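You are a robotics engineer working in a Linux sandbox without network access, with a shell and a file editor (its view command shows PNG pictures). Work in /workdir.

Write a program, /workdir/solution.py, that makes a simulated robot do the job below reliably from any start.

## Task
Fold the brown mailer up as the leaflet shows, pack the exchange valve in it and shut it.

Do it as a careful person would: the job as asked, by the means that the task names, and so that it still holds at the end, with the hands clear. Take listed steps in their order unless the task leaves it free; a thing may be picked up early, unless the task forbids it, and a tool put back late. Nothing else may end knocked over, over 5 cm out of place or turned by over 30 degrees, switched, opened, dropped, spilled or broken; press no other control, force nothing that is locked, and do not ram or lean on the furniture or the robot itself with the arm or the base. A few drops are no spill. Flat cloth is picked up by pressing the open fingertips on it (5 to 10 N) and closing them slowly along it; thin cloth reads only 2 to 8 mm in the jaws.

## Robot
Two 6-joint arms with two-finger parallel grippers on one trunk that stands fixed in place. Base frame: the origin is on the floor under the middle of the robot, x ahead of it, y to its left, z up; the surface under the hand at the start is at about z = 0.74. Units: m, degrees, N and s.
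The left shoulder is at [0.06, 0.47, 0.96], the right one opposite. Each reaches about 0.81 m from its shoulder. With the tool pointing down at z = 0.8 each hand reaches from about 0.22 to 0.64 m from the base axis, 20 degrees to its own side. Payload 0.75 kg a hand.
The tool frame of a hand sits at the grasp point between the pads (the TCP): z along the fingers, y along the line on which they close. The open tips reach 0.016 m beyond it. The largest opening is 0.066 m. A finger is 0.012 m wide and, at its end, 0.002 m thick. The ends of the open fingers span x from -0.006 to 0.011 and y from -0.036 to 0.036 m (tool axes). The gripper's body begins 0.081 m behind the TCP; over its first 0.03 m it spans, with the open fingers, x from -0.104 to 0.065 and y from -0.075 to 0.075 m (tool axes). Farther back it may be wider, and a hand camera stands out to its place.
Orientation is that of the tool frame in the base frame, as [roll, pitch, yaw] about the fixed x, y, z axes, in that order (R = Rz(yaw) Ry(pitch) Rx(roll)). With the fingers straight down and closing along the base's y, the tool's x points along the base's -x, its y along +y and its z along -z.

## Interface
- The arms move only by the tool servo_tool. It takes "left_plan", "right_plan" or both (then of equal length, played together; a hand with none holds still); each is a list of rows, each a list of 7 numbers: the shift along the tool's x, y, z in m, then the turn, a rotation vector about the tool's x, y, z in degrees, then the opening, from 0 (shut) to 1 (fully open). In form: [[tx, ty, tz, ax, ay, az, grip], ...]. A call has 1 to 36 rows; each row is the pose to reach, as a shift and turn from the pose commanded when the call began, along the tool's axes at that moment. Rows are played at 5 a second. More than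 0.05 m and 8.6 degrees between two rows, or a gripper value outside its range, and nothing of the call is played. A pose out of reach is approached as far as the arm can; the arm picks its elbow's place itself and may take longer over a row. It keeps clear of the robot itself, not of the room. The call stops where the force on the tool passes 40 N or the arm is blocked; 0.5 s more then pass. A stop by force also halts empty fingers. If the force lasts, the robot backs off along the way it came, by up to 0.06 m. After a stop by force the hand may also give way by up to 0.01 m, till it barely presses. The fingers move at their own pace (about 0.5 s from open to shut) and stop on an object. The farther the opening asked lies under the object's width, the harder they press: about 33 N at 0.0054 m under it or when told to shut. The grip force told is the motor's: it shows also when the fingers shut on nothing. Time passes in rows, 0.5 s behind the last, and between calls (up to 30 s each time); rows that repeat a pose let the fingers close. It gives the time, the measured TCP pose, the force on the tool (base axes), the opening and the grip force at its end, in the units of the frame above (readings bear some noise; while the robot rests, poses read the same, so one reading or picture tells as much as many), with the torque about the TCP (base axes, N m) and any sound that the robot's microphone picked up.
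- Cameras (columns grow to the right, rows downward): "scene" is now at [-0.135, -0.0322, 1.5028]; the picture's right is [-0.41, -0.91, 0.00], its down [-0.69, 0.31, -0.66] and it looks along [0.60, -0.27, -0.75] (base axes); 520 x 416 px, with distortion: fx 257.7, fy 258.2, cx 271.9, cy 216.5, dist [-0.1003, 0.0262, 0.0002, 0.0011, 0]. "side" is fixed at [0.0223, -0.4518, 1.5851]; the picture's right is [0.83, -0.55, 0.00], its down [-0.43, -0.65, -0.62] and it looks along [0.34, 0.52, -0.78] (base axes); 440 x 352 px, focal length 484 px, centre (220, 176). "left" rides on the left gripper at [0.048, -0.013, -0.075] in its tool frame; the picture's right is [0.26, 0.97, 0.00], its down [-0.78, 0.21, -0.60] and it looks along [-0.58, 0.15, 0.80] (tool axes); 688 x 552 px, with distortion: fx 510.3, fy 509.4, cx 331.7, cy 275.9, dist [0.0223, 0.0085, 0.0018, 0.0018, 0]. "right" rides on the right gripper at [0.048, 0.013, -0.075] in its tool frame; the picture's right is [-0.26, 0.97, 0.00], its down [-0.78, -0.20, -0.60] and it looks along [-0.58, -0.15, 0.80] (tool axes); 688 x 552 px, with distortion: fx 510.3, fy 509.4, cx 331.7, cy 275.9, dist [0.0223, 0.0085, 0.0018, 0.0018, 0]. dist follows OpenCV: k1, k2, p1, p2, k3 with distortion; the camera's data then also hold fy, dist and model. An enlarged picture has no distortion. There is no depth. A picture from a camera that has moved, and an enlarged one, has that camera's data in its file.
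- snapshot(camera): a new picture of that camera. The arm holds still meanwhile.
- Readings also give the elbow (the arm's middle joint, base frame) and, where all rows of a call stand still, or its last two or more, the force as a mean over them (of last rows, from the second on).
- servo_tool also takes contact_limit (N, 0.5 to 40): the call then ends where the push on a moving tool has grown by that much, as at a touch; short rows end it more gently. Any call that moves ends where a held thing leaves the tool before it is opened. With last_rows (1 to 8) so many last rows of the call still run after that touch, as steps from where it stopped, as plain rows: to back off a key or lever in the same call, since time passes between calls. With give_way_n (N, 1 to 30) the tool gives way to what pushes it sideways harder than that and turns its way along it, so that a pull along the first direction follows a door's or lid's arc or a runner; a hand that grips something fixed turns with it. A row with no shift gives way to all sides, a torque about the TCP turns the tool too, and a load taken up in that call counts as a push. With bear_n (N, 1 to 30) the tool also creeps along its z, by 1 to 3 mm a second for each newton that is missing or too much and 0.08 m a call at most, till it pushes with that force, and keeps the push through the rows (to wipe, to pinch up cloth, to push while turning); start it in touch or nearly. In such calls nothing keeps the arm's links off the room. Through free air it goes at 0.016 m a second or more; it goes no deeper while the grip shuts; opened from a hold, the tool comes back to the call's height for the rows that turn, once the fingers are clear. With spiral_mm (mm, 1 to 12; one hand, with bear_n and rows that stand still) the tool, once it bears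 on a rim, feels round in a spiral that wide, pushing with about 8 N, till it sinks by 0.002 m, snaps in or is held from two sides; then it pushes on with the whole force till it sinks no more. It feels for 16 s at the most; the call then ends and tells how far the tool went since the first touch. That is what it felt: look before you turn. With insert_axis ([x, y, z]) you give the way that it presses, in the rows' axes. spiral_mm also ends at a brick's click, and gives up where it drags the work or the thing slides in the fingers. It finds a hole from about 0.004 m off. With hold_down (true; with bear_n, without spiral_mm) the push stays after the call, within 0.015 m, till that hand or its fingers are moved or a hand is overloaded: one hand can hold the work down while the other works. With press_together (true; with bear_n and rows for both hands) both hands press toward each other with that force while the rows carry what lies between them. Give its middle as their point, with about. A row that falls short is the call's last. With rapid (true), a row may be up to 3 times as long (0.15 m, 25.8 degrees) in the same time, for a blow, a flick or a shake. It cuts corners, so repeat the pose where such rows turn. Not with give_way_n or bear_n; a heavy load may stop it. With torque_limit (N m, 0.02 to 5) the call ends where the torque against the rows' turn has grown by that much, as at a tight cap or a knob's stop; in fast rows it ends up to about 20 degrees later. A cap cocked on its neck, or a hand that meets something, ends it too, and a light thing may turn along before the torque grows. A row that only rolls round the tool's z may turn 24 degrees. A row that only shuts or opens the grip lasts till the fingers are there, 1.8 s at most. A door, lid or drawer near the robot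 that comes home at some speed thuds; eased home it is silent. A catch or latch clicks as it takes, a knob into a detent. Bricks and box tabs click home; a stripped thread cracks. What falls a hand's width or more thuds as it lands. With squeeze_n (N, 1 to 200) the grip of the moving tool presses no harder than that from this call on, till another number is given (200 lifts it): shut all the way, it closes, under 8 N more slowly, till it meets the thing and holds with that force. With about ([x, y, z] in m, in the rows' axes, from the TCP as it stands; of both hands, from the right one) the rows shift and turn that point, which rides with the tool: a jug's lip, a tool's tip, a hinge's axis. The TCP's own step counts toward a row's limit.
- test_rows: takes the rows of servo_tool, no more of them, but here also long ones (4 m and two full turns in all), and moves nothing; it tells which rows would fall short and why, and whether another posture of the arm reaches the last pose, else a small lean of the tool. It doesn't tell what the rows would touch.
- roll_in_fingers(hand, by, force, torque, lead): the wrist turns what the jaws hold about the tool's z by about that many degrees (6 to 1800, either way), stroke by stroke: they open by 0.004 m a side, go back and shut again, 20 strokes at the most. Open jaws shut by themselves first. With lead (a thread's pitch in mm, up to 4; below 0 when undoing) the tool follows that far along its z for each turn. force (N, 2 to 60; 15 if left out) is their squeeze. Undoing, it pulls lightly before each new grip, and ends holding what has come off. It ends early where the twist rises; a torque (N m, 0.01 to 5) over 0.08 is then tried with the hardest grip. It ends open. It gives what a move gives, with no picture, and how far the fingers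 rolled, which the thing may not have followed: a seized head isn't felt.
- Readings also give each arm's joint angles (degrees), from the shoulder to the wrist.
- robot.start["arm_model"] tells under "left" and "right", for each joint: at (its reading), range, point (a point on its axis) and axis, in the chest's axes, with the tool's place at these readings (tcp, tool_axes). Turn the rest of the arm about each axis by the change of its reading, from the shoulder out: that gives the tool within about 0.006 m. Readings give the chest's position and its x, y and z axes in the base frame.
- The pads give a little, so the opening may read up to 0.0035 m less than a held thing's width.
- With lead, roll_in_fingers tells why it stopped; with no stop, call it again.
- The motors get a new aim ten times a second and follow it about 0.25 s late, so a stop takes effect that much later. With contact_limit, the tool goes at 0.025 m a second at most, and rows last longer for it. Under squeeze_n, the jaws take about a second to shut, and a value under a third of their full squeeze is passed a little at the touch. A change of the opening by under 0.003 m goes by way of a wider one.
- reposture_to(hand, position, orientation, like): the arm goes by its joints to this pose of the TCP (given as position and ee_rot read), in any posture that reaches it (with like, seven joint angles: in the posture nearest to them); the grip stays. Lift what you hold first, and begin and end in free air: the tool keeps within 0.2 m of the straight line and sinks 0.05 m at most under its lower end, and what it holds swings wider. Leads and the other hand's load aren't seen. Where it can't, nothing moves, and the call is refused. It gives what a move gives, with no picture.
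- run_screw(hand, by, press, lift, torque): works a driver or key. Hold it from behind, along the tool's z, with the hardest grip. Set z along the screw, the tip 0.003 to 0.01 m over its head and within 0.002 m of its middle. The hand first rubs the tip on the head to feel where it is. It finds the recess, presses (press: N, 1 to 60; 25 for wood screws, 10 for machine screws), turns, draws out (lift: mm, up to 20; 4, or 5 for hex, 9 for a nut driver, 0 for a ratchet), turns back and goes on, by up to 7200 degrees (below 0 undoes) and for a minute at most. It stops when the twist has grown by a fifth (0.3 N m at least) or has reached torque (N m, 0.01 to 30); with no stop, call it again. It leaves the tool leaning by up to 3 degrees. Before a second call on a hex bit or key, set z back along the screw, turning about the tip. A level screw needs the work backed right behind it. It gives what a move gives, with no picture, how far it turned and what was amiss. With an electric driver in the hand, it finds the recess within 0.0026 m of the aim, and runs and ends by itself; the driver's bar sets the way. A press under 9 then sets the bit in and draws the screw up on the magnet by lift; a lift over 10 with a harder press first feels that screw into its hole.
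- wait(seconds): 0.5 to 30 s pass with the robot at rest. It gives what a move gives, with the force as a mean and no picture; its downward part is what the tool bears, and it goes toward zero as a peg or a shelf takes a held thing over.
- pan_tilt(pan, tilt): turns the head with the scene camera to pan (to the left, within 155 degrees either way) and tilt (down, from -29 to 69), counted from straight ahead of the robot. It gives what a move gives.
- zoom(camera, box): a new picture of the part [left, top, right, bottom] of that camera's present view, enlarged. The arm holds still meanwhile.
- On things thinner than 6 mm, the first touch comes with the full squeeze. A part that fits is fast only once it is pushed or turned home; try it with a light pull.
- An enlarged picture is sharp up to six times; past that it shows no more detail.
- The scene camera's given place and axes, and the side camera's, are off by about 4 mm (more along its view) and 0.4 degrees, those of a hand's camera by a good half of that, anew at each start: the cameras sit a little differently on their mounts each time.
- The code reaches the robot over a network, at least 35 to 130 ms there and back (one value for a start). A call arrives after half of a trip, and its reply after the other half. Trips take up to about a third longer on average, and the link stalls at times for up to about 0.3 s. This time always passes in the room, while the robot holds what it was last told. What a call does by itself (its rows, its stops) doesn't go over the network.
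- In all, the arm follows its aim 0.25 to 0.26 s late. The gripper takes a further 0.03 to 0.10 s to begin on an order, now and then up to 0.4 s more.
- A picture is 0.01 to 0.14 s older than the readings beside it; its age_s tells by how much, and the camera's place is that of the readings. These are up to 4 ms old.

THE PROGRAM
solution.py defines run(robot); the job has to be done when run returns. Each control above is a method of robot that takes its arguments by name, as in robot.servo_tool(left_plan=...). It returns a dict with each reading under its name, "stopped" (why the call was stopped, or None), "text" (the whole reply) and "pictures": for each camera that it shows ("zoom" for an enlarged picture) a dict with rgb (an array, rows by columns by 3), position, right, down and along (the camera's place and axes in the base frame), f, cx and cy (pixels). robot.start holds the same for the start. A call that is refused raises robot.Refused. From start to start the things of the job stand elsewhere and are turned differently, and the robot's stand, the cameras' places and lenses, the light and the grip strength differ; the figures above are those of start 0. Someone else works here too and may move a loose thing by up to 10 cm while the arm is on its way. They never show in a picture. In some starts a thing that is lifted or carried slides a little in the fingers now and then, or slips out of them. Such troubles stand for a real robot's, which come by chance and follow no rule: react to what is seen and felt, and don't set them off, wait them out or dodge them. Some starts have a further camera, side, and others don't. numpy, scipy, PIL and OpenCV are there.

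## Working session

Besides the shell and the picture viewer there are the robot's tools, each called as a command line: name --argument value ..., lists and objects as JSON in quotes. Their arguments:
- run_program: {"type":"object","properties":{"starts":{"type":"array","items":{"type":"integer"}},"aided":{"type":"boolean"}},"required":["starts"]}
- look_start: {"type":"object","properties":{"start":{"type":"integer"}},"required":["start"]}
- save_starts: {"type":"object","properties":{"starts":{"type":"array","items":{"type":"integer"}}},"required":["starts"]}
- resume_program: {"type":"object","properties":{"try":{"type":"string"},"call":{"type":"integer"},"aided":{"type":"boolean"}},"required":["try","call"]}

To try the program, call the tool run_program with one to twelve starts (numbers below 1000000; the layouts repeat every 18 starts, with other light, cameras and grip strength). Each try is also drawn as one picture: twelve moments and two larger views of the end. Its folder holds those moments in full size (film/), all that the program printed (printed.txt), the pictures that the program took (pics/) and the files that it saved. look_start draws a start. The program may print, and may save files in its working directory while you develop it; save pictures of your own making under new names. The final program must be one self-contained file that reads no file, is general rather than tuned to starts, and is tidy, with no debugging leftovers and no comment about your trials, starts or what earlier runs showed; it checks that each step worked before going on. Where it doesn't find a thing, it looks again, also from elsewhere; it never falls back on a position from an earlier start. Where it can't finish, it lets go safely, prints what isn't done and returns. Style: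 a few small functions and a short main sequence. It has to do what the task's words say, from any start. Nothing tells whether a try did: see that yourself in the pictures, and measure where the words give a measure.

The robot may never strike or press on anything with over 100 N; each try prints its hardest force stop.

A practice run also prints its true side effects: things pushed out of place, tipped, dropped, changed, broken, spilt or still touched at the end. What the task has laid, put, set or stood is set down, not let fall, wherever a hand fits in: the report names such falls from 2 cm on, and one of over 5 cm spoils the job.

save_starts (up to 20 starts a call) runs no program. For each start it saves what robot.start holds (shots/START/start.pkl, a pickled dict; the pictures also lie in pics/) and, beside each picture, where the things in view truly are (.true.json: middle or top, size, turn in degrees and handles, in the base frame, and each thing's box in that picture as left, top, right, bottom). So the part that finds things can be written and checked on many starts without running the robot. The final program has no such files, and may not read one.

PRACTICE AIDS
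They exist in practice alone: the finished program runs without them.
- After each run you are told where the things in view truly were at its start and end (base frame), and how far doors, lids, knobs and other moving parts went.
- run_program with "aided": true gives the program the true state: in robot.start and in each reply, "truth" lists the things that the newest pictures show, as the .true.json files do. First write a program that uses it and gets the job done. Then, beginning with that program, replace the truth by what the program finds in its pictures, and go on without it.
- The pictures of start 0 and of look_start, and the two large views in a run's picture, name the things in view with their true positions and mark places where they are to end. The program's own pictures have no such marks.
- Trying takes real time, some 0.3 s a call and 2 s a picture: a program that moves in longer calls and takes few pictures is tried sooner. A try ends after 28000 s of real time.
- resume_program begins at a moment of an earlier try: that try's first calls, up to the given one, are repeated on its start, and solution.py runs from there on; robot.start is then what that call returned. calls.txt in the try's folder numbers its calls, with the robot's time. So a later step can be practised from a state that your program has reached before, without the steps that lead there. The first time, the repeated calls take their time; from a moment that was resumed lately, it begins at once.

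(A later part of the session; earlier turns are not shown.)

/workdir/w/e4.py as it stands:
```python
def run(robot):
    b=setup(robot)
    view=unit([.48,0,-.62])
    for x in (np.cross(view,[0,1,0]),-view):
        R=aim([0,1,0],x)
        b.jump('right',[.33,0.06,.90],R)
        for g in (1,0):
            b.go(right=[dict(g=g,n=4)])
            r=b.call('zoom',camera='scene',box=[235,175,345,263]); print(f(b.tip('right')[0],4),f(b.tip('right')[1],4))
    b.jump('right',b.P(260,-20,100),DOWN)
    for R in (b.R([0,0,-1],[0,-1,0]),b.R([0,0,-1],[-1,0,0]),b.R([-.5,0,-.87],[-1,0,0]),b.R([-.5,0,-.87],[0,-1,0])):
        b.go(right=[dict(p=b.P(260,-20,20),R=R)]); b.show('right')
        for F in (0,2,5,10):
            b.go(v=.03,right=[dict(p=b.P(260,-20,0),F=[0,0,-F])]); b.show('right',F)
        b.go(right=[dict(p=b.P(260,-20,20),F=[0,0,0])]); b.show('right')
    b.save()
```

```bash
cd /workdir && cat p/b_sight.py p/b_survey.py
```

```text
# ---------------------------------------------------------------- sight

SLAB_EDGE, SLAB_TOP = 180, 835      # the robot's own slab, which hides the near edge of the table
SLOTS = [np.array([(89.6, 19), (94, 19), (94, 43.6), (89.6, 43.6)]) * (x, y) for x in SIDES for y in SIDES]
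MAP_SIZE = 320


def panel_map():
    """The flat blank at two pixels to the mm: the number of the panel there, or -1."""
    numbers = np.full((4 * MAP_SIZE, 4 * MAP_SIZE), -1, np.int16)
    for number, outline in [(k, p[3]) for k, p in enumerate(PANELS.values())] + [(-1, slot) for slot in SLOTS]:
        cv2.fillPoly(numbers, [np.round(2 * (outline + MAP_SIZE)).astype(np.int32)], number)
    return numbers


PANEL_MAP = panel_map()


def panel_at(points):
    cell = np.clip(np.round(2 * (points[..., :2] + MAP_SIZE)), 0, 4 * MAP_SIZE - 1).astype(int)
    return PANEL_MAP[cell[..., 1], cell[..., 0]]


def rim():
    """Points along all edges: their panel, place, direction, outward direction and the crease they lie on."""
    names, rows = list(PANELS), []
    for own, loop in [(k, p[3]) for k, p in enumerate(PANELS.values())] + [(0, slot) for slot in SLOTS]:
        for a, b in zip(loop, np.roll(loop, -1, 0)):
            along, count = unit(b - a), round(np.linalg.norm(b - a) / 5)
            for p in a + (b - a) * (np.arange(count)[:, None] + .5) / count:
                out = along[::-1] * (1, -1)
                out *= 1 if panel_at(p - 1.5 * out) == own else -1
                other = panel_at(p + out)
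                joined = other >= 0 and PANELS[names[max(own, other)]][0] == names[min(own, other)]
                rows.append((own, p, along, out, max(own, other) if joined else 0))
    return [np.array(column) for column in zip(*rows)]


RIM_PANEL, RIM, RIM_ALONG, RIM_OUT, RIM_CREASE = rim()


class Picture:
    """A picture without distortion, and the pose of its camera in the base frame."""

    def __init__(self, data, correction=np.eye(4)):
        self.f, self.centre, rgb = data['f'], vec(data['cx'], data['cy']) - .5, np.asarray(data['rgb'])
        if 'dist' in data:
            lens = np.array([(self.f, 0, self.centre[0]), (0, self.f, self.centre[1]), (0, 0, 1)])
            rgb = cv2.undistort(rgb, lens + np.diag([0, data['fy'] - self.f, 0]), vec(*data['dist']), None, lens)
        axes = Rotation.from_matrix(np.column_stack([data['right'], data['down'], data['along']])).as_matrix()
        self.pose = pose(1000 * vec(*data['position']), axes) @ correction
        red, _, blue = cv2.split(cv2.GaussianBlur(rgb.astype(np.float32), (0, 0), .7))
        brown = np.clip(((red - blue) / (red + blue + 20) - .09) / .06, 0, 1)
        card = np.median(red[(brown == 1) & (red > 70)]) if (brown * red).max() > 70 else 160
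        dark = cv2.morphologyEx((red < .27 * card).astype(np.uint8), cv2.MORPH_OPEN, np.ones((7, 7)))
        clear = 1 - cv2.dilate(dark, np.ones((7, 7)))
        self.layers = np.dstack([red / card, blue / card, brown, clear]).astype(np.float32)

    def pixels(self, points, camera):
        local = (points - camera[:3, 3]) @ camera[:3, :3]
        return self.centre + self.f * local[..., :2] / np.maximum(local[..., 2:], 1)

    def from_above(self, image, grid):
        """Samples one of the picture's layers at a grid of points in the base frame."""
        return cv2.remap(image, self.pixels(grid, self.pose).astype(np.float32), None, cv2.INTER_LINEAR)


class Outline:
    """Those of the mailer's edges that a camera would see."""

    def __init__(self, picture, camera, box, angles):
        self.picture, self.chosen = picture, slice(None)
        frames = self.frames(box, angles)
        back = np.linalg.inv(frames)
        eyes = back[:, :3] @ camera[:, 3]
        self.flat = np.c_[RIM, CARD * (eyes[RIM_PANEL, 2] > CARD / 2), np.ones(len(RIM))]
        points = self.points(frames)
        rays = (points @ back[:, :3, :3].transpose(0, 2, 1)) + back[:, None, :3, 3] - eyes[:, None]
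        part = (CARD / 2 - eyes[:, None, 2]) / (rays[..., 2] + 1e-9)
        number = np.arange(len(PANELS))[:, None]
        hidden = (panel_at(eyes[:, None] + part[..., None] * rays) == number) & (part > 0) & (part < .997)
        eye = camera[:3, 3]
        behind_slab = (eye + (points - eye) * ((SLAB_TOP - eye[2]) / (points[:, 2:] - eye[2])))[:, 0] < SLAB_EDGE + 8
        bent = np.array([abs(angles.get(name, 0)) > 35 or name == 'bottom' for name in PANELS])
        self.at = picture.pixels(points, camera)
        along, out = (picture.pixels(points + (frames[RIM_PANEL, :3, :2] @ way[..., None])[..., 0], camera) - self.at
                      for way in (RIM_ALONG, RIM_OUT))
        normal = along[:, ::-1] * (1, -1) / (np.linalg.norm(along, axis=1, keepdims=True) + 1e-9)
        normal *= np.sign((normal * out).sum(1, keepdims=True))
        self.chosen = (~(hidden & (number != RIM_PANEL)).any(0) & bent[RIM_CREASE]
                       & ~(behind_slab & (points[:, 2] < SLAB_TOP))
                       & (self.at > 3).all(1) & (self.at < vec(*picture.layers.shape[1::-1]) - 4).all(1))
        self.at, self.normal = self.at[self.chosen], normal[self.chosen]

    @staticmethod
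    def frames(box, angles):
        return box @ np.array([folded(name, angles) for name in PANELS])

    def points(self, frames):
        return (frames[RIM_PANEL[self.chosen], :3] @ self.flat[self.chosen, :, None])[..., 0]

    def moved(self, camera, box, angles):
        """How many pixels each point moves outward when the model changes to this."""
        return ((self.picture.pixels(self.points(self.frames(box, angles)), camera) - self.at) * self.normal).sum(1)

    def search(self, reach):
        """Looks across each edge for the rim of brown card: how far out it is, how plain, and if the view is clear."""
        if not len(self.at):
            return np.zeros((3, 0))
        step = max(.5, reach / 16)
        offsets = np.arange(-round(reach / step) - 3, round(reach / step) + 4) * step
        line = cv2.remap(self.picture.layers, (self.at[:, None] + self.normal[:, None] * offsets[:, None])
                         .astype(np.float32), None, cv2.INTER_LINEAR)
        inside, outside = (line[:, 1:-5] + line[:, :-6]) / 2, (line[:, 5:-1] + line[:, 6:]) / 2
        clear = inside[..., 3] * outside[..., 3]
        strength = np.linalg.norm((inside - outside)[..., :2], axis=2) * inside[..., 2] * clear
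        if reach > 10:
            strength = (inside[..., 2] - outside[..., 2]).clip(0) * clear
        offsets = offsets[3:-3]
        best = (strength * np.exp(-(offsets / reach) ** 2)).argmax(1)[:, None]
        peak = np.take_along_axis(strength, best, 1)
        near = (strength - .6 * peak).clip(0) * (np.abs(offsets - offsets[best]) <= 3 * step) + 1e-12
        return near @ offsets / near.sum(1), peak[:, 0], clear[:, len(offsets) // 2]

    def support(self, reach=2):
        """For each point, from -1 (no edge is there) to 1 (one is); 0 where the robot is in the way."""
        _, strength, clear = self.search(reach)
        return np.clip(np.log((strength + .01) / .11), -1, 1) * clear


def fit(pictures, model, spread, reaches, x=None):
    """Changes the numbers x until the model's edges lie on those in the pictures.

    model(x) gives (camera, box, angles) for each picture; spread tells how far each number may be from zero.
    """
    x = np.zeros(len(spread)) if x is None else x
    for reach in reaches:
        outlines = [Outline(picture, *view) for picture, view in zip(pictures, model(x))]
        gap, strength, _ = np.hstack([outline.search(reach) for outline in outlines])
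        slopes = np.column_stack([np.hstack([outline.moved(*view) for outline, view in zip(outlines, model(x + d))])
                                  for d in .1 * np.eye(len(x))]) / .1
        noise, change = max(.6, reach / 5), np.zeros(len(x))
        for _ in range(4):
            weight = np.clip(strength / .25, 0, 1) ** 2 / (noise ** 2 + (gap - slopes @ change) ** 2) / 4
            change = np.linalg.solve(slopes.T * weight @ slopes + np.diag(spread ** -2),
                                     slopes.T * weight @ gap - x / spread ** 2)
        x = x + change
    return x


def agreement(pictures, views):
    """The share of the model's edges in clear view that the pictures show."""
    support = np.hstack([Outline(picture, *view).support() for picture, view in zip(pictures, views)])
    return (support > 0).sum() / max(100, (support != 0).sum())


def grid(frame, size, step, height):
    """Rows of points on a level square round a frame's origin."""
    x, y = np.meshgrid(*[np.arange(-round(size / step), round(size / step) + 1) * step] * 2)
    return carry(frame, np.dstack([x, y, np.full(x.shape, height)]))


def match(picture, image, pattern, near, reach, step, height, yaws):
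    """Where a pattern, seen from above, fits a layer of the picture best; and how well, up to 1."""
    best = (-np.inf, None)
    for yaw in yaws:
        frame = place(*near, yaw)
        points = grid(frame, reach + step * (len(pattern) // 2), step, height)
        scores = cv2.matchTemplate(picture.from_above(image, points), pattern.astype(np.float32), cv2.TM_CCORR)
        _, score, _, at = cv2.minMaxLoc(scores)
        if score > best[0]:
            best = score, frame @ pose((*(vec(*at) - len(scores) // 2) * step, 0))
    return best[1], best[0] / pattern.clip(0).sum()


def search_mailer(picture, box, angles):
    """Finds the mailer by the shape that it hides of the table."""
    eye, shape = carry(np.linalg.inv(box), picture.pose[:3, 3]), np.zeros((131, 131), np.uint8)
    for name, (*_, outline) in PANELS.items():
        p = carry(folded(name, angles), np.c_[outline, np.full(len(outline), CARD)])
        p = eye + (p - eye) * (CARD - eye[2]) / (p[:, 2:] - eye[2])
        cv2.fillPoly(shape, [np.round(p[:, :2] / 6 + 65).astype(np.int32)], 1)
    pattern = 2.0 * shape - cv2.dilate(shape, np.ones((7, 7)))
    return match(picture, picture.layers[..., 2].copy(), pattern, (340, 80), 300, 6, CARD, range(-150, -29, 3))


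def search_valve(picture):
    """Finds the valve by the tops of its two white end blocks and of its blue body."""
    red, blue, *_ = cv2.split(picture.layers)
    image = np.dstack([np.minimum(red, blue), np.clip(((blue - red) / (blue + red + .1) - .2) / .2, 0, 1)])
    where, yaws = place(420, -100, 0), np.arange(0, 360, 6)
    for reach, step in ((340, 4), (9, 1)):
        x, y, _ = grid(np.eye(4), 74, step, 0).transpose(2, 0, 1)
        off = np.maximum(abs(abs(x) - 55) - 11, abs(y) - 25)
        tops, around = off < 0, (off >= 0) & (off < 6)
        body = (abs(x + 31) < 12) & (abs(y) < 16)
        pattern = np.dstack([tops - around * tops.sum() / around.sum(), body])
        where, quality = match(picture, image, pattern, where[:2, 3], reach, step, 46, yaws)
        yaws = heading(where) + np.arange(-6, 7)
    return where, quality


def shifted(box, x):
    return box @ pose((x[0], x[1], 0), rz(x[2]))


def score(pictures, box, angles, reach=2):
    return sum(Outline(picture, picture.pose, box, angles).support(reach).sum() for picture in pictures)


def scan(pictures, box, angles, name, span):
    """The angle of one crease, within a span round the present one, at which the pictures show most edges."""
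    step = 2 if name in ('back', 'lid') else 3
    tried = [a for a in angles[name] + step * np.arange(-(span // step), span // step + 1) if -15 < a < 135]
    return max(tried, key=lambda a: score(pictures, box, {**angles, name: a}, 3) - .08 * abs(a - angles[name]))


def refine(pictures, box, angles, loose, reaches):
    """Fits the mailer's place and its creases; those named in loose may change more than the others."""
    names = list(PANELS)[1:]

    def state(x):
        return shifted(box, x), {name: angles[name] + change for name, change in zip(names, x[3:])}

    spread = vec(20, 20, 10, *[8 if name in loose else 1.5 for name in names])
    return state(fit(pictures, lambda x: [(p.pose, *state(x)) for p in pictures], spread, reaches))


def track(pictures, box, angles, guesses):
    """Follows the mailer from how it last was; each guess tells how some creases may have changed since."""
    found = []
    for guess in guesses:
        now = {**angles, **guess}
        here = shifted(box, fit(pictures, lambda x: [(p.pose, shifted(box, x), now) for p in pictures],
                                vec(20, 20, 10), (20, 12, 8, 5, 3)))
        for name in [*guess, *guess]:
            now[name] = scan(pictures, here, now, name, 18)
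        found.append(refine(pictures, here, now, guess, (8, 6, 4, 3, 2, 2)))
    return max(found, key=lambda state: score(pictures, *state))


# ---------------------------------------------------------------- looking

OVERVIEW = (140, 110, 400, 318)
VIEWS = ((35, -5, 125, -20, 25, -90), (35, 15, 120, -85, -15, -55), (80, 15, 115, -80, 40, -140),
         (55, 25, 70, -25, 95, -70), (50, 30, 70, 10, 90, 25), (85, -5, 110, -20, 70, 10), (85, 15, 120, 75, -50, 90))


def zoom(c, box):
    return Picture(c.call('zoom', camera='scene', box=[int(v) for v in box])['pictures']['zoom'], c.head)


def close_up(c):
    """A picture that the mailer nearly fills."""
    extent = np.mgrid[-240:241:480, -130:291:420, 0:1].reshape(3, -1).T
    if c.angles['back'] > 45:
        extent = np.array([(-240, -100, 0), (240, -100, 0), (-150, 100, 240), (150, 100, 240)])
    at = OVERVIEW[:2] + c.overview.pixels(carry(c.box, extent), c.overview.pose) / 2
    middle, half = (at.max(0) + at.min(0)) / 2, max(np.ptp(at, axis=0) / (10, 8)) * vec(5, 4)
    return zoom(c, np.r_[middle - half, middle + half])


def find(c, name, search, least):
    """Searches the table for a thing; failing that, once more with the arms drawn back and in a wider view."""
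    c.overview = zoom(c, OVERVIEW)
    where, quality = search(c.overview)
    if quality < least:
        for s in SIDES:
            c.jump(s, place(330, -430 * s, -90) @ pose((0, 0, 260), tool(s)))
        where, quality = search(zoom(c, (70, 60, 470, 380)))
    if quality < least:
        raise Trouble(f'the {name} is not to be seen')
    return where


def find_mailer(c):
    c.box = find(c, 'mailer', lambda picture: search_mailer(picture, c.box, c.angles), .55)


def find_valve(c):
    c.valve = find(c, 'valve', search_valve, .33)
    return np.linalg.inv(c.box) @ c.valve


def look(c, *guesses):
    """Brings the mailer's place and creases up to date; if it is not near where it was, it is searched for."""
    for lost in (False, True):
        if lost:
            find_mailer(c)
        picture = close_up(c)
        box, angles = track([picture], c.box, c.angles, guesses or [{}])
        if agreement([picture], [(picture.pose, box, angles)]) > .65:
            c.box, c.angles = box, angles
            return
    raise Trouble('the mailer does not look as it should')


def survey(c):
    """Finds the blank, and corrects the scene camera's pose by its known shape."""
    for s in SIDES:
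        enter(c, s, tool(s, 25))
    c.call('pan_tilt', pan=0, tilt=52)
    find_mailer(c)
    pictures = [c.overview, close_up(c)]

    def model(x):
        return [(p.pose @ pose(x[3:6], turn(x[6:])), shifted(c.box, x), {}) for p in pictures]

    x = fit(pictures, model, vec(50, 50, 20, 4, 4, 6, .4, .4, .4), (12, 8, 5, 3, 2, 2))
    c.box, c.head = shifted(c.box, x), pose(x[3:6], turn(x[6:]))


def calibrate(c, side):
    """Finds how an arm's readings differ from the truth, from its hand camera's pictures of the flat blank."""
    arm, pictures, postures, blank = c.arms[side], [], [], c.box
    arm.offset, arm.base = np.zeros(6), np.eye(4)
    for q in VIEWS:
        c.jump(side, chain(side, q)[0], q[4] < 0)
        postures.append(arm.read(c.call('wait', seconds=.7)))
        pictures.append(Picture(c.call('snapshot', camera=arm.name)['pictures'][arm.name]))
    mounts = [np.linalg.inv(chain(side, q)[0]) @ p.pose for q, p in zip(postures, pictures)]

    def model(x):
        arm.offset = x[:6]
        arm.base = pose(shoulder(side) + x[6:9], turn((*x[9:11], 0))) @ pose(-shoulder(side))
        return [(arm.true_pose(q) @ mount @ pose(x[11:14], turn(x[14:])), blank, {})
                for q, mount in zip(postures, mounts)]

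    spread = vec(3, 1, 1, 4, 4, 4, 10, 10, 4, .4, .4, 2.5, 2.5, 2.5, .25, .25, .25)
    quality = agreement(pictures, model(fit(pictures, model, spread, (90, 70, 50, 35, 24, 16, 10, 6, 4, 3, 2, 2))))
    c.jump(side, place(345, -290 * side, -90) @ pose((0, 0, 200), tool(side, 25)))
    look(c)
    note('calibrated %d q%.2f off%s shift%s'%(side,quality,f(arm.offset,1),f(arm.true_pose(arm.q)[:3,3]-chain(side,arm.q+arm.offset)[0][:3,3],1)))
    return quality > .7 and apart(blank, c.box) < 3


def apart(a, b):
    """How far two places of the mailer lie apart, at its side walls."""
    return np.linalg.norm(carry(a - b, [(-200, 0, 0), (200, 0, 0)]), axis=1).max()
```

```bash
cd /workdir && cat p/dev.py p/d_main.py p/e4.py; diff p/c_steps.py p_old2/c_steps.py | grep '^>' | cut -c3-; cat w/dry.py
```

```text
# ---- dev only
import pickle,base64,os,time
def f(v,n=0):
    v=np.round(np.array(v,float),n); return (v.astype(int) if n==0 else v).tolist()
TN={'front':'front wall','back':'back wall','lid':'lid','flap':'tuck flap'}
for s_ in SIDES:
    for k_,n_ in (('front ear','front ear'),('back ear','back ear'),('outer','outer wall'),('top','wall top'),('inner','inner wall'),('wing','lid wing')): TN[k_,s_]=NAME[s_]+' '+n_
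SHORT={k:(k if isinstance(k,str) else NAME[k[1]][0].upper()+''.join(w[0] for w in k[0].split())) for k in TN}
_print=print; LOUD=False; HELP=True
def note(*a):
    with open('log.txt','a') as o: _print(*a,file=o)
    if LOUD: _print(*a)
def print(*a):
    note('!!',*a)
    if not LOUD: _print(*a)
_call=Cell.call
def keep(c,r=None):
    with open('states.pkl','ab') as o: pickle.dump((c.n,pickle.dumps(({s:vars(a) for s,a in c.arms.items()},{k:v for k,v in vars(c).items() if k not in('robot','reading','arms','overview')})),r),o)
def call_(self,control,**a):
    r=_call(self,control,**a); self.n=getattr(self,'n',0)+1
    if 'truth' in r:
        old=getattr(self,'truth',{}); self.truth={**old,**{t['name'].replace('brown mailer ',''):t for t in r['truth']}}; self.seen={t['name'].replace('brown mailer ','') for t in r['truth']}
        for k in('brown mailer','exchange valve'):
            if k in old and np.linalg.norm(np.subtract(old[k]['centre'],self.truth[k]['centre']))>.015: note('   [%d %s %s moved %s>%s yaw %s tilt %s]'%(self.n,control,k,old[k]['centre'],self.truth[k]['centre'],self.truth[k]['yaw'],self.truth[k]['tilt']))
    for l in r.get('text','').split('\n'):
        if l.startswith('heard') or 'short' in l: note('   [%d %s]'%(self.n,l[:150]))
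    if r.get('stopped'): note('   [%d stop: %s]'%(self.n,r['stopped'][:110]))
    keep(self,{k:v for k,v in r.items() if k not in('pictures','truth','text')})
    return r
Cell.call=call_
LAST={}
def restore(robot):
    r=robot.start; key=vec(*r['left_position'],*r['right_position'],r['time_s']/1000)
    name,_,blob=min(RESUME,key=lambda e:np.abs(key-e[1]).sum()); note('resume',name)
    c=Cell(robot); arms,rest=pickle.loads(base64.b64decode(blob)); rest['name']=name
    for s in SIDES: vars(c.arms[s]).update(arms[s])
    vars(c).update(rest); c.overview=zoom(c,OVERVIEW); tell(c,'resumed'); return c
def true_state(c):
    t=c.truth; m=t['brown mailer']; yaw=m['yaw']
    if 'left outer wall' in c.seen and 'right outer wall' in c.seen:
        d=np.subtract(t['right outer wall']['centre'],t['left outer wall']['centre']); y=np.degrees(np.arctan2(d[1],d[0]))
        if abs(y-yaw)<1.5: yaw=y
    return (1000*m['centre'][0],1000*m['centre'][1],yaw),{k:t[n]['now'] for k,n in TN.items() if n in t}
def xyyaw(T): return vec(T[0,3],T[1,3],heading(T))
def started(c):
    if hasattr(c,'truth'): c.W=c.box@np.linalg.inv(place(*true_state(c)[0])); note('start',f(xyyaw(c.box),1),'true',f(true_state(c)[0],1))
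def off(c): return f(xyyaw(np.linalg.inv(c.box)@c.W@place(*true_state(c)[0])),1)
def tell(c,tag='',hands=()):
    if not hasattr(c,'W'): return note(c.n,tag,*['|%s err%s w%.1f'%(NAME[h][0],f(c.tips(h)[:3,3]-c.aim(h)[:3,3]),c.width(h)) for h in hands])
    p,a=true_state(c); m=c.truth['brown mailer']
    s='%d %s off%s%s %s'%(c.n,tag,off(c),' tilt%s'%m['tilt'] if m['tilt'] else '',' '.join('%s%s%d'%(SHORT[k],'=' if TN[k] in c.seen else '~',round(v)) for k,v in a.items() if abs(v-LAST.get(k,0))>1.4))
    LAST.update({k:v for k,v in a.items() if abs(v-LAST.get(k,0))>1.4})
    for h in hands: s+=' |%s err%s F%s w%.1f'%(NAME[h][0],f(c.tips(h)[:3,3]-c.aim(h)[:3,3]),f(c.box[:3,:3].T@c.reading[NAME[h]+'_force']),c.width(h))
    note(s.replace(', ',','))
_look=look
def look(c,*guesses):
    before=c.box,dict(c.angles)
    try: _look(c,*guesses); bad=False
    except Trouble as e:
        if not(HELP and hasattr(c,'W')): raise
        bad=True; note('VISION LOST',e)
    with open('looks.pkl','ab') as o: pickle.dump(dict(n=c.n,before=before,guesses=guesses,after=(c.box,c.angles),head=c.head,W=getattr(c,'W',None),true=true_state(c) if hasattr(c,'W') else None,seen=getattr(c,'seen',None)),o)
    if not hasattr(c,'W'): return note(c.n,'look',f(xyyaw(c.box),1),' '.join('%s=%d'%(SHORT[k],v) for k,v in c.angles.items() if abs(v)>3))
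    p,a=true_state(c); err={k:c.angles[k]-a[k] for k in a}
    tell(c,'LOOK %s q%.2f {%s}'%(f(p),c.quality,' '.join('%s%s%+d'%(SHORT[k],'' if TN[k] in c.seen else '~',round(v)) for k,v in err.items() if abs(v)>3.5)))
    if HELP and(bad or np.abs(off(c)).max()>4 or any(abs(v)>15 and TN[k] in c.seen and k[0] not in('top','inner') for k,v in err.items())):
        note('VISION FAIL, truth used'); c.box=c.W@place(*p); c.angles={**c.angles,**{k:v for k,v in a.items() if TN[k] in c.seen or bad}}
    keep(c)
_agreement=agreement
def agreement(*a):
    Cell.quality=_agreement(*a); return Cell.quality
def trace(c,ways,every=2,speed=150,hands=None,side=None):
    rows={s:c.steps(s,w,speed) for s,w in ways.items()}; n=max(map(len,rows.values()))
    for i in range(0,n,every):
        c.move({s:[dict(T=T,grip=g,force=F,speed=1e4) for T,g,F in (r+r[-1:]*n)[i:min(n,i+every)]] for s,r in rows.items()})
        fine(c,-side,'r%d'%(i+every),side) if side else tell(c,'r%d'%(i+every),hands or list(ways))
def fine(c,h,tag='',s=None):
    s=s or h
    if not hasattr(c,'W'): return tell(c,tag,[h])
    a=true_state(c)[1]; T=folded(('inner',s),a); p=carry(T,(s*222.3,0,1.5))
    note(('%d %s o%.0f t%.0f i%.0f tab x%.1f z%.1f f%.0f b%.0f ears %.0f %.0f w%.1f tips%s F%s off%s %s'%(c.n,tag,a['outer',s],a['top',s],a['inner',s],s*p[0],p[2],a['front'],a['back'],a['front ear',s],a['back ear',s],c.width(h),f(c.tips(h)[:3,3]),f(c.box[:3,:3].T@c.reading[NAME[h]+'_force']),off(c),'' if TN['inner',s] in c.seen else 'UNSEEN')).replace(', ',','))


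# ---------------------------------------------------------------- the job

def ensure(c, job, step, done):
    """Does a step, again if need be, until done() finds that it has worked."""
    for _ in range(3):
        try:
            step()
        except (Trouble, c.robot.Refused) as trouble:
            print(f'{job}: {trouble}')
            withdraw(c)
        if done():
            return note('done: '+job)
    raise Trouble(f'could not {job}')


def fold(c, job, step, goals):
    """Makes sure of a fold; goals gives, for each crease, the least angle that will do and the usual one."""
    def done():
        look(c, {}, {name: usual for name, (_, usual) in goals.items()})
        return all(c.angles[name] >= least for name, (least, _) in goals.items())

    ensure(c, job, step, done)


def prepare(c):
    def valve_aside():
        return np.linalg.norm((c.box @ find_valve(c) - VALVE_ASIDE)[:3, 3]) < 25

    def blank_in_place():
        look(c)
        return apart(c.box, FLAT_PLACE) < 12

    survey(c); started(c)
    for s in SIDES:
        if not any(calibrate(c, s) for _ in range(3)):
            raise Trouble(f'could not calibrate the {NAME[s]} arm')
    ensure(c, 'set the valve aside', lambda: set_valve_aside(c), valve_aside)
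    if not blank_in_place():
        ensure(c, 'slide the blank into reach', lambda: drag(c, FLAT_PLACE), blank_in_place)


def fold_walls(c):
    def back():
        if c.angles['wing', LEFT] < 7:
            fold(c, 'lift a wing', lambda: raise_wing(c), {('wing', LEFT): (7, 12)})
        fold_back(c)

    fold(c, 'fold the back wall up', back, {'back': (72, 84), ('wing', LEFT): (-20, 2)})
    fold(c, 'lift the front wall', lambda: raise_front(c), {'front': (35, 55), 'back': (60, 83)})
    fold(c, 'fold the front wall up', lambda: fold_front(c), {'front': (74, 83)})


def fold_sides(c):
    for s in SIDES:
        fold(c, f'fold the {NAME[s]} ears in', lambda: fold_ears(c, s),
             {('back ear', s): (65, 82), ('front ear', s): (65, 88), 'back': (60, 78), 'front': (55, 74)})
    for s in SIDES:
        fold(c, f'lift the {NAME[s]} side', lambda: lift_side(c, s), {('outer', s): (-9, 8), ('top', s): (-9, 8), ('inner', s): (-9, 8)})
        fold(c, f'roll the {NAME[s]} wall into its slots', lambda: fold_side(c, s),
             {('outer', s): (82, 90), ('top', s): (0, 90), ('inner', s): (70, 90), ('back ear', s): (0, 90),
              ('front ear', s): (0, 90), 'back': (60, 85), 'front': (55, 85)})


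def pack_and_shut(c):
    def packed():
        look(c)
        return np.all(abs(find_valve(c)[:2, 3]) < (25, 25))

    ensure(c, 'pack the valve', lambda: pack(c), packed)
    for s in SIDES:
        fold(c, f'fold the tuck flap and the {NAME[s]} wing', lambda: fold_lid_side(c, s),
             {'flap': (40, 54), ('wing', s): (80, 92)})
    fold(c, 'shut the lid', lambda: shut(c), {'lid': (84, 92), 'flap': (0, 88), 'back': (0, 90)})


def run(robot):
    c = Cell(robot)
    try:
        prepare(c)
        fold_walls(c)
        fold_sides(c)
        pack_and_shut(c)
        c.call('wait',seconds=5); look(c); print('ALL DONE')
    except (Trouble, robot.Refused) as trouble:
        print(f'Not finished: {trouble}')
        withdraw(c)
def pry(c, side, panel, spot, inward, R, push, upto):
    inward, spot = unit(inward), vec(*spot, 0)
    c.move({side: way}); tell(c,'pried',SIDES)
    c.move({-side: [dict(force=hold, rows=2)], side: [FREE]})
    enter(c, LEFT, scoop(LEFT, 35), flip=True)
    pry(c, LEFT, ('wing', LEFT), (-136, 188), (1, 0, 0), scoop(LEFT, 35), 13, 39)
    c.call('wait', seconds=2)
    c.move({LEFT: [FREE, dict(by=vec(-25, 0, 0)), dict(by=vec(-30, 0, 100)), dict(p=rest_place(LEFT))]})
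    let_go(c, RIGHT)
def fold_side(c, s):
    inner, top, outer = ('inner', s), ('top', s), ('outer', s)
    def hand(lean):
        return ry(s * lean) @ tool(s, 0, np.interp(lean, (5, 45), (12, 0)), 90)
    press(c, {-s: (-s * 20, -9, tool(-s, 29, -7, 180))}, 22); tell(c,'held',[-s])
    enter(c, s, hand(45), flip=True)
    pry(c, s, inner, (s * 219, 0), (-s, 0, 0), hand(45), 13, 48)
    c.move({s: [FREE, dict(by=vec(s * 45, 0, 5))]})
    tell(c,'free')

    def at(o, m, r, lean, push=0, gap=None):
        T = folded(inner, {outer: o, top: m / 2, inner: m / 2})
        p, R = carry(T, (s * (163 + r), -30, 0)), hand(lean)
        grip = 0 if gap is None else (99.8 + gap - s * p[0]) / np.cos(np.radians(lean))
        return dict(p=p - corner(R, grip, (-s, 0, 0)), R=R, grip=grip, force=T[:3, 2] * push)

    way = [dict(p=(s * 235, -30, 8), grip=0, R=hand(50)), dict(p=(s * 208, -30, 7), speed=40)]
    way += [at(o, 30, np.interp(o, (0, 45), (48, 38)), 50, 1.5) for o in range(6, 91, 6)]
    c.move({s: way}); tell(c,'outer up',[s])
    roll(c,s)
    let_go(c, -s)
def roll(c, s):
    def hand(lean):
        return ry(s * lean) @ tool(s, 0, np.interp(lean, (5, 45), (12, 0)), 90)

    def at(outer, top, inner, r, lean=50, push=0, gap=None, drag=0):
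        T = folded(('inner', s), {('outer', s): outer, ('top', s): top, ('inner', s): inner})
        p, R = carry(T, (s * (163 + r), -30, 0)), hand(lean)
        grip = 0 if gap is None else min(JAWS, (gap + max(0, 99.8 - s * p[0])) / np.cos(np.radians(lean)))
        return dict(p=p - corner(R, grip, (-s, 0, 0)), R=R, grip=grip, force=T[:3, :3] @ (s * drag, 0, push))

    c.move({s: [{**at(90, 8, 10, 12), 'speed': 60}] + [at(90, t, 14, 12, push=9) for t in range(16, 89, 8)]}); fine(c,s,'arc')
    c.move({s: [dict(force=(-s * 4, 0, -27), rows=3), dict(rows=2)]})
    c.call('wait', seconds=6); fine(c,s,'bar')
    c.move({s: [dict(force=(0, 0, 0), rows=3), dict(by=vec(0, 0, 15), speed=60), dict(p=(s * 165, -30, 85), speed=80)]}); tell(c,'off',[s])
    way = [{**at(40, 45, 8, 35, 45, gap=32), 'rows': 4}]
    way += [at(o, t, 10, 35, 42, 1.5, gap) for o, t, gap in ((55, 48, 30), (70, 52, 25), (82, 58, 16), (90, 66, 7))]
    c.move({s: way}); tell(c,'up',[s])
    way = []
    for m in range(85, 176, 9):
        top = np.interp(m, (76, 100, 155, 178), (66, 86, 86, 68))
        way.append(at(90, top, m - top, np.interp(m, (105, 150), (35, 45)), np.interp(m, (76, 130), (38, 0)), 3,
                      np.interp(m, (76, 110), (7, 0))))
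    c.move({s: way + [dict(grip=0, by=vec(s * 2, 0, 1), rows=4), dict(rows=8)]}); fine(c,s,'pinch')
    c.move({s: [dict(rows=3), dict(force=(0, 0, -18), rows=3), dict(by=vec(0, 0, -7), speed=10), dict(rows=3)]}, squeeze_n=14); fine(c,s,'slid')
    c.move({s: [dict(force=(0, 0, 0), rows=3), dict(grip=20, rows=3), dict(rows=2)]}, squeeze_n=200); fine(c,s,'open')
    R = hand(45)
    p = vec(s * 89, -10, 62) - corner(R, 0, (-s, 0, 0))
    c.move({s: [dict(by=vec(0, 0, 70), speed=100), dict(p=p + (0, 0, 20), R=R, grip=0), dict(p=p, speed=40), dict(force=(0, 0, -25), rows=4), dict(rows=10)]}); fine(c,s,'pressed')
# dry run: python w/dry.py [start] [filter]
import sys,pickle,inspect,json,glob; sys.path.insert(0,'/workdir/w')
import clear
from scipy.spatial import cKDTree
exec(''.join(open(f).read() for f in ['/workdir/p/a_base.py','/workdir/p/c_steps.py','/workdir/p/d_main.py']))
exec('def apart'+open('/workdir/p/b_survey.py').read().split('def apart')[1].split('\n\n\n')[0])
K=int(sys.argv[1]); ONLY=sys.argv[2:] 
st=pickle.load(open('/workdir/shots/%d/start.pkl'%K,'rb')); LOG={}; TR={}
for fn in glob.glob(f'/workdir/shots/{K}/pics/*.true.json'):
    j=json.load(open(fn)); j=j if isinstance(j,list) else j.get('things',j); TR.update({t['name']:t for t in j})
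P_=lambda n:place(1000*TR[n]['centre'][0],1000*TR[n]['centre'][1],TR[n]['yaw'])
class Rob:
    start=st; Refused=KeyError
    def __getattr__(s,n): return lambda **k:{'stopped':None,'text':'click'}
Cell.tips=Cell.aim; Cell.width=lambda c,s:35 if JOB[0].endswith(('valve','aside')) else 2
JOB=['']; MOV=[()]; _o=Arm.order
def order(a):
    c=C
    if ONLY and not any(w in JOB[0] for w in ONLY): return _o(a)
    fn=[f.function for f in inspect.stack(0) if f.filename=='<string>']
    L=LOG.setdefault((JOB[0][:26],a.side,'F' if a.q[4]<0 else 'N'),dict(q=[],step=0,near={})); L['q'].append(a.q)
    if 'jump' not in fn: L['step']=max(L['step'],abs(a.q-getattr(a,'prev',a.q)).max())
    a.prev=a.q; at=np.round(c.aim(a.side)[:3,3]).astype(int).tolist()
    def near(k,d):
        if d<L['near'].get(k,(99,))[0]: L['near'][k]=(d,at)
    G=lambda b:{k:carry(b.true_pose(b.q),v[::5]) for k,v in clear.gripper(b.side,b.grip).items()}
    g=G(a); W=np.vstack(list(g.values())); near('slab',np.hypot(np.maximum(W[:,0]-176,0),np.maximum(W[:,2]-835,0)).min()-8)
    near('leaflet',((610-W[:,0])*.94+(W[:,2]-740)*.34)[abs(W[:,1])<290].min(initial=99))
    if 'valve' not in JOB[0] and c.valve is not None: near('valve',np.linalg.norm((abs(carry(np.linalg.inv(c.valve),W)-(0,0,23))-(66,25,23)).clip(0),axis=1).min())
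    B=np.vstack([v for k,v in g.items() if k not in('tip','fing')]); near('table',B[:,2].min()-740)
    Pb=carry(np.linalg.inv(c.box),np.vstack([B,g['fing']]))
    for n in PANELS:
        anc=[n]
        while PANELS[anc[-1]][0]: anc.append(PANELS[anc[-1]][0])
        if any(c.angles[k]>20 for k in anc) and not any(k in MOV[0] for k in anc): near(n if isinstance(n,str) else NAME[n[1]][0].upper()+n[0],clear.pdist(Pb,n,c.angles)+5)
    o=G(c.arms[-a.side]); near('hand',cKDTree(W).query(np.vstack(list(o.values())))[0].min()-8)
    return _o(a)
Arm.order=order
def survey(c):
    c.box,c.valve=P_('brown mailer'),P_('exchange valve')
    for s in SIDES: c.jump(s,place(345,-290*s,-90)@pose((0,0,200),tool(s,25)))
calibrate=lambda c,s:True
def look(c,*g):
    if g: c.angles.update(g[-1])
find_valve=lambda c:np.linalg.inv(c.box)@c.valve; zoom=lambda *a:0; OVERVIEW=0; search_valve=lambda p:(C.valve,1)
def ensure(c,job,step,done):
    JOB[0]=job; step()
    if 'aside' in job: c.valve=VALVE_ASIDE
    if 'pack' in job: c.valve=c.box.copy()
    done()
_fold=fold
def fold(c,job,step,goals):
    old=JOB[0],MOV[0]; MOV[0]=[k for k,(l,u) in goals.items() if abs(u-c.angles[k])>25]+(['back','front'] if 'lift the front' in job else ['front'] if 'front wall up' in job else []); _fold(c,job,step,goals); JOB[0],MOV[0]=old
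trace=lambda c,w,*a,**k:c.move(w)
tell=peek=fine=note=started=lambda *a:None
C=Cell(Rob())
try:
    prepare(C)
    if not ONLY or 'slide' not in ONLY: fold_walls(C); fold_sides(C); pack_and_shut(C)
except Trouble as e: print('TROUBLE',JOB,e,[np.round(a.q) for a in C.arms.values()])
for k,L in LOG.items():
    q=np.array(L['q'])
    if k[0]: print(*k,'q1<%d'%q[:,1].max(),'q3 %d..%d q4 %d..%d q5 %d..%d'%tuple(np.c_[q.min(0),q.max(0)][3:].ravel()),'step',int(L['step']),' '.join('%s %d@%s'%(n,d+{'slab':8,'hand':8}.get(n,0 if n in('leaflet','valve','table') else -5),str(p).replace(' ','')) for n,(d,p) in L['near'].items() if d<(25 if n=="slab" else 14)))
```

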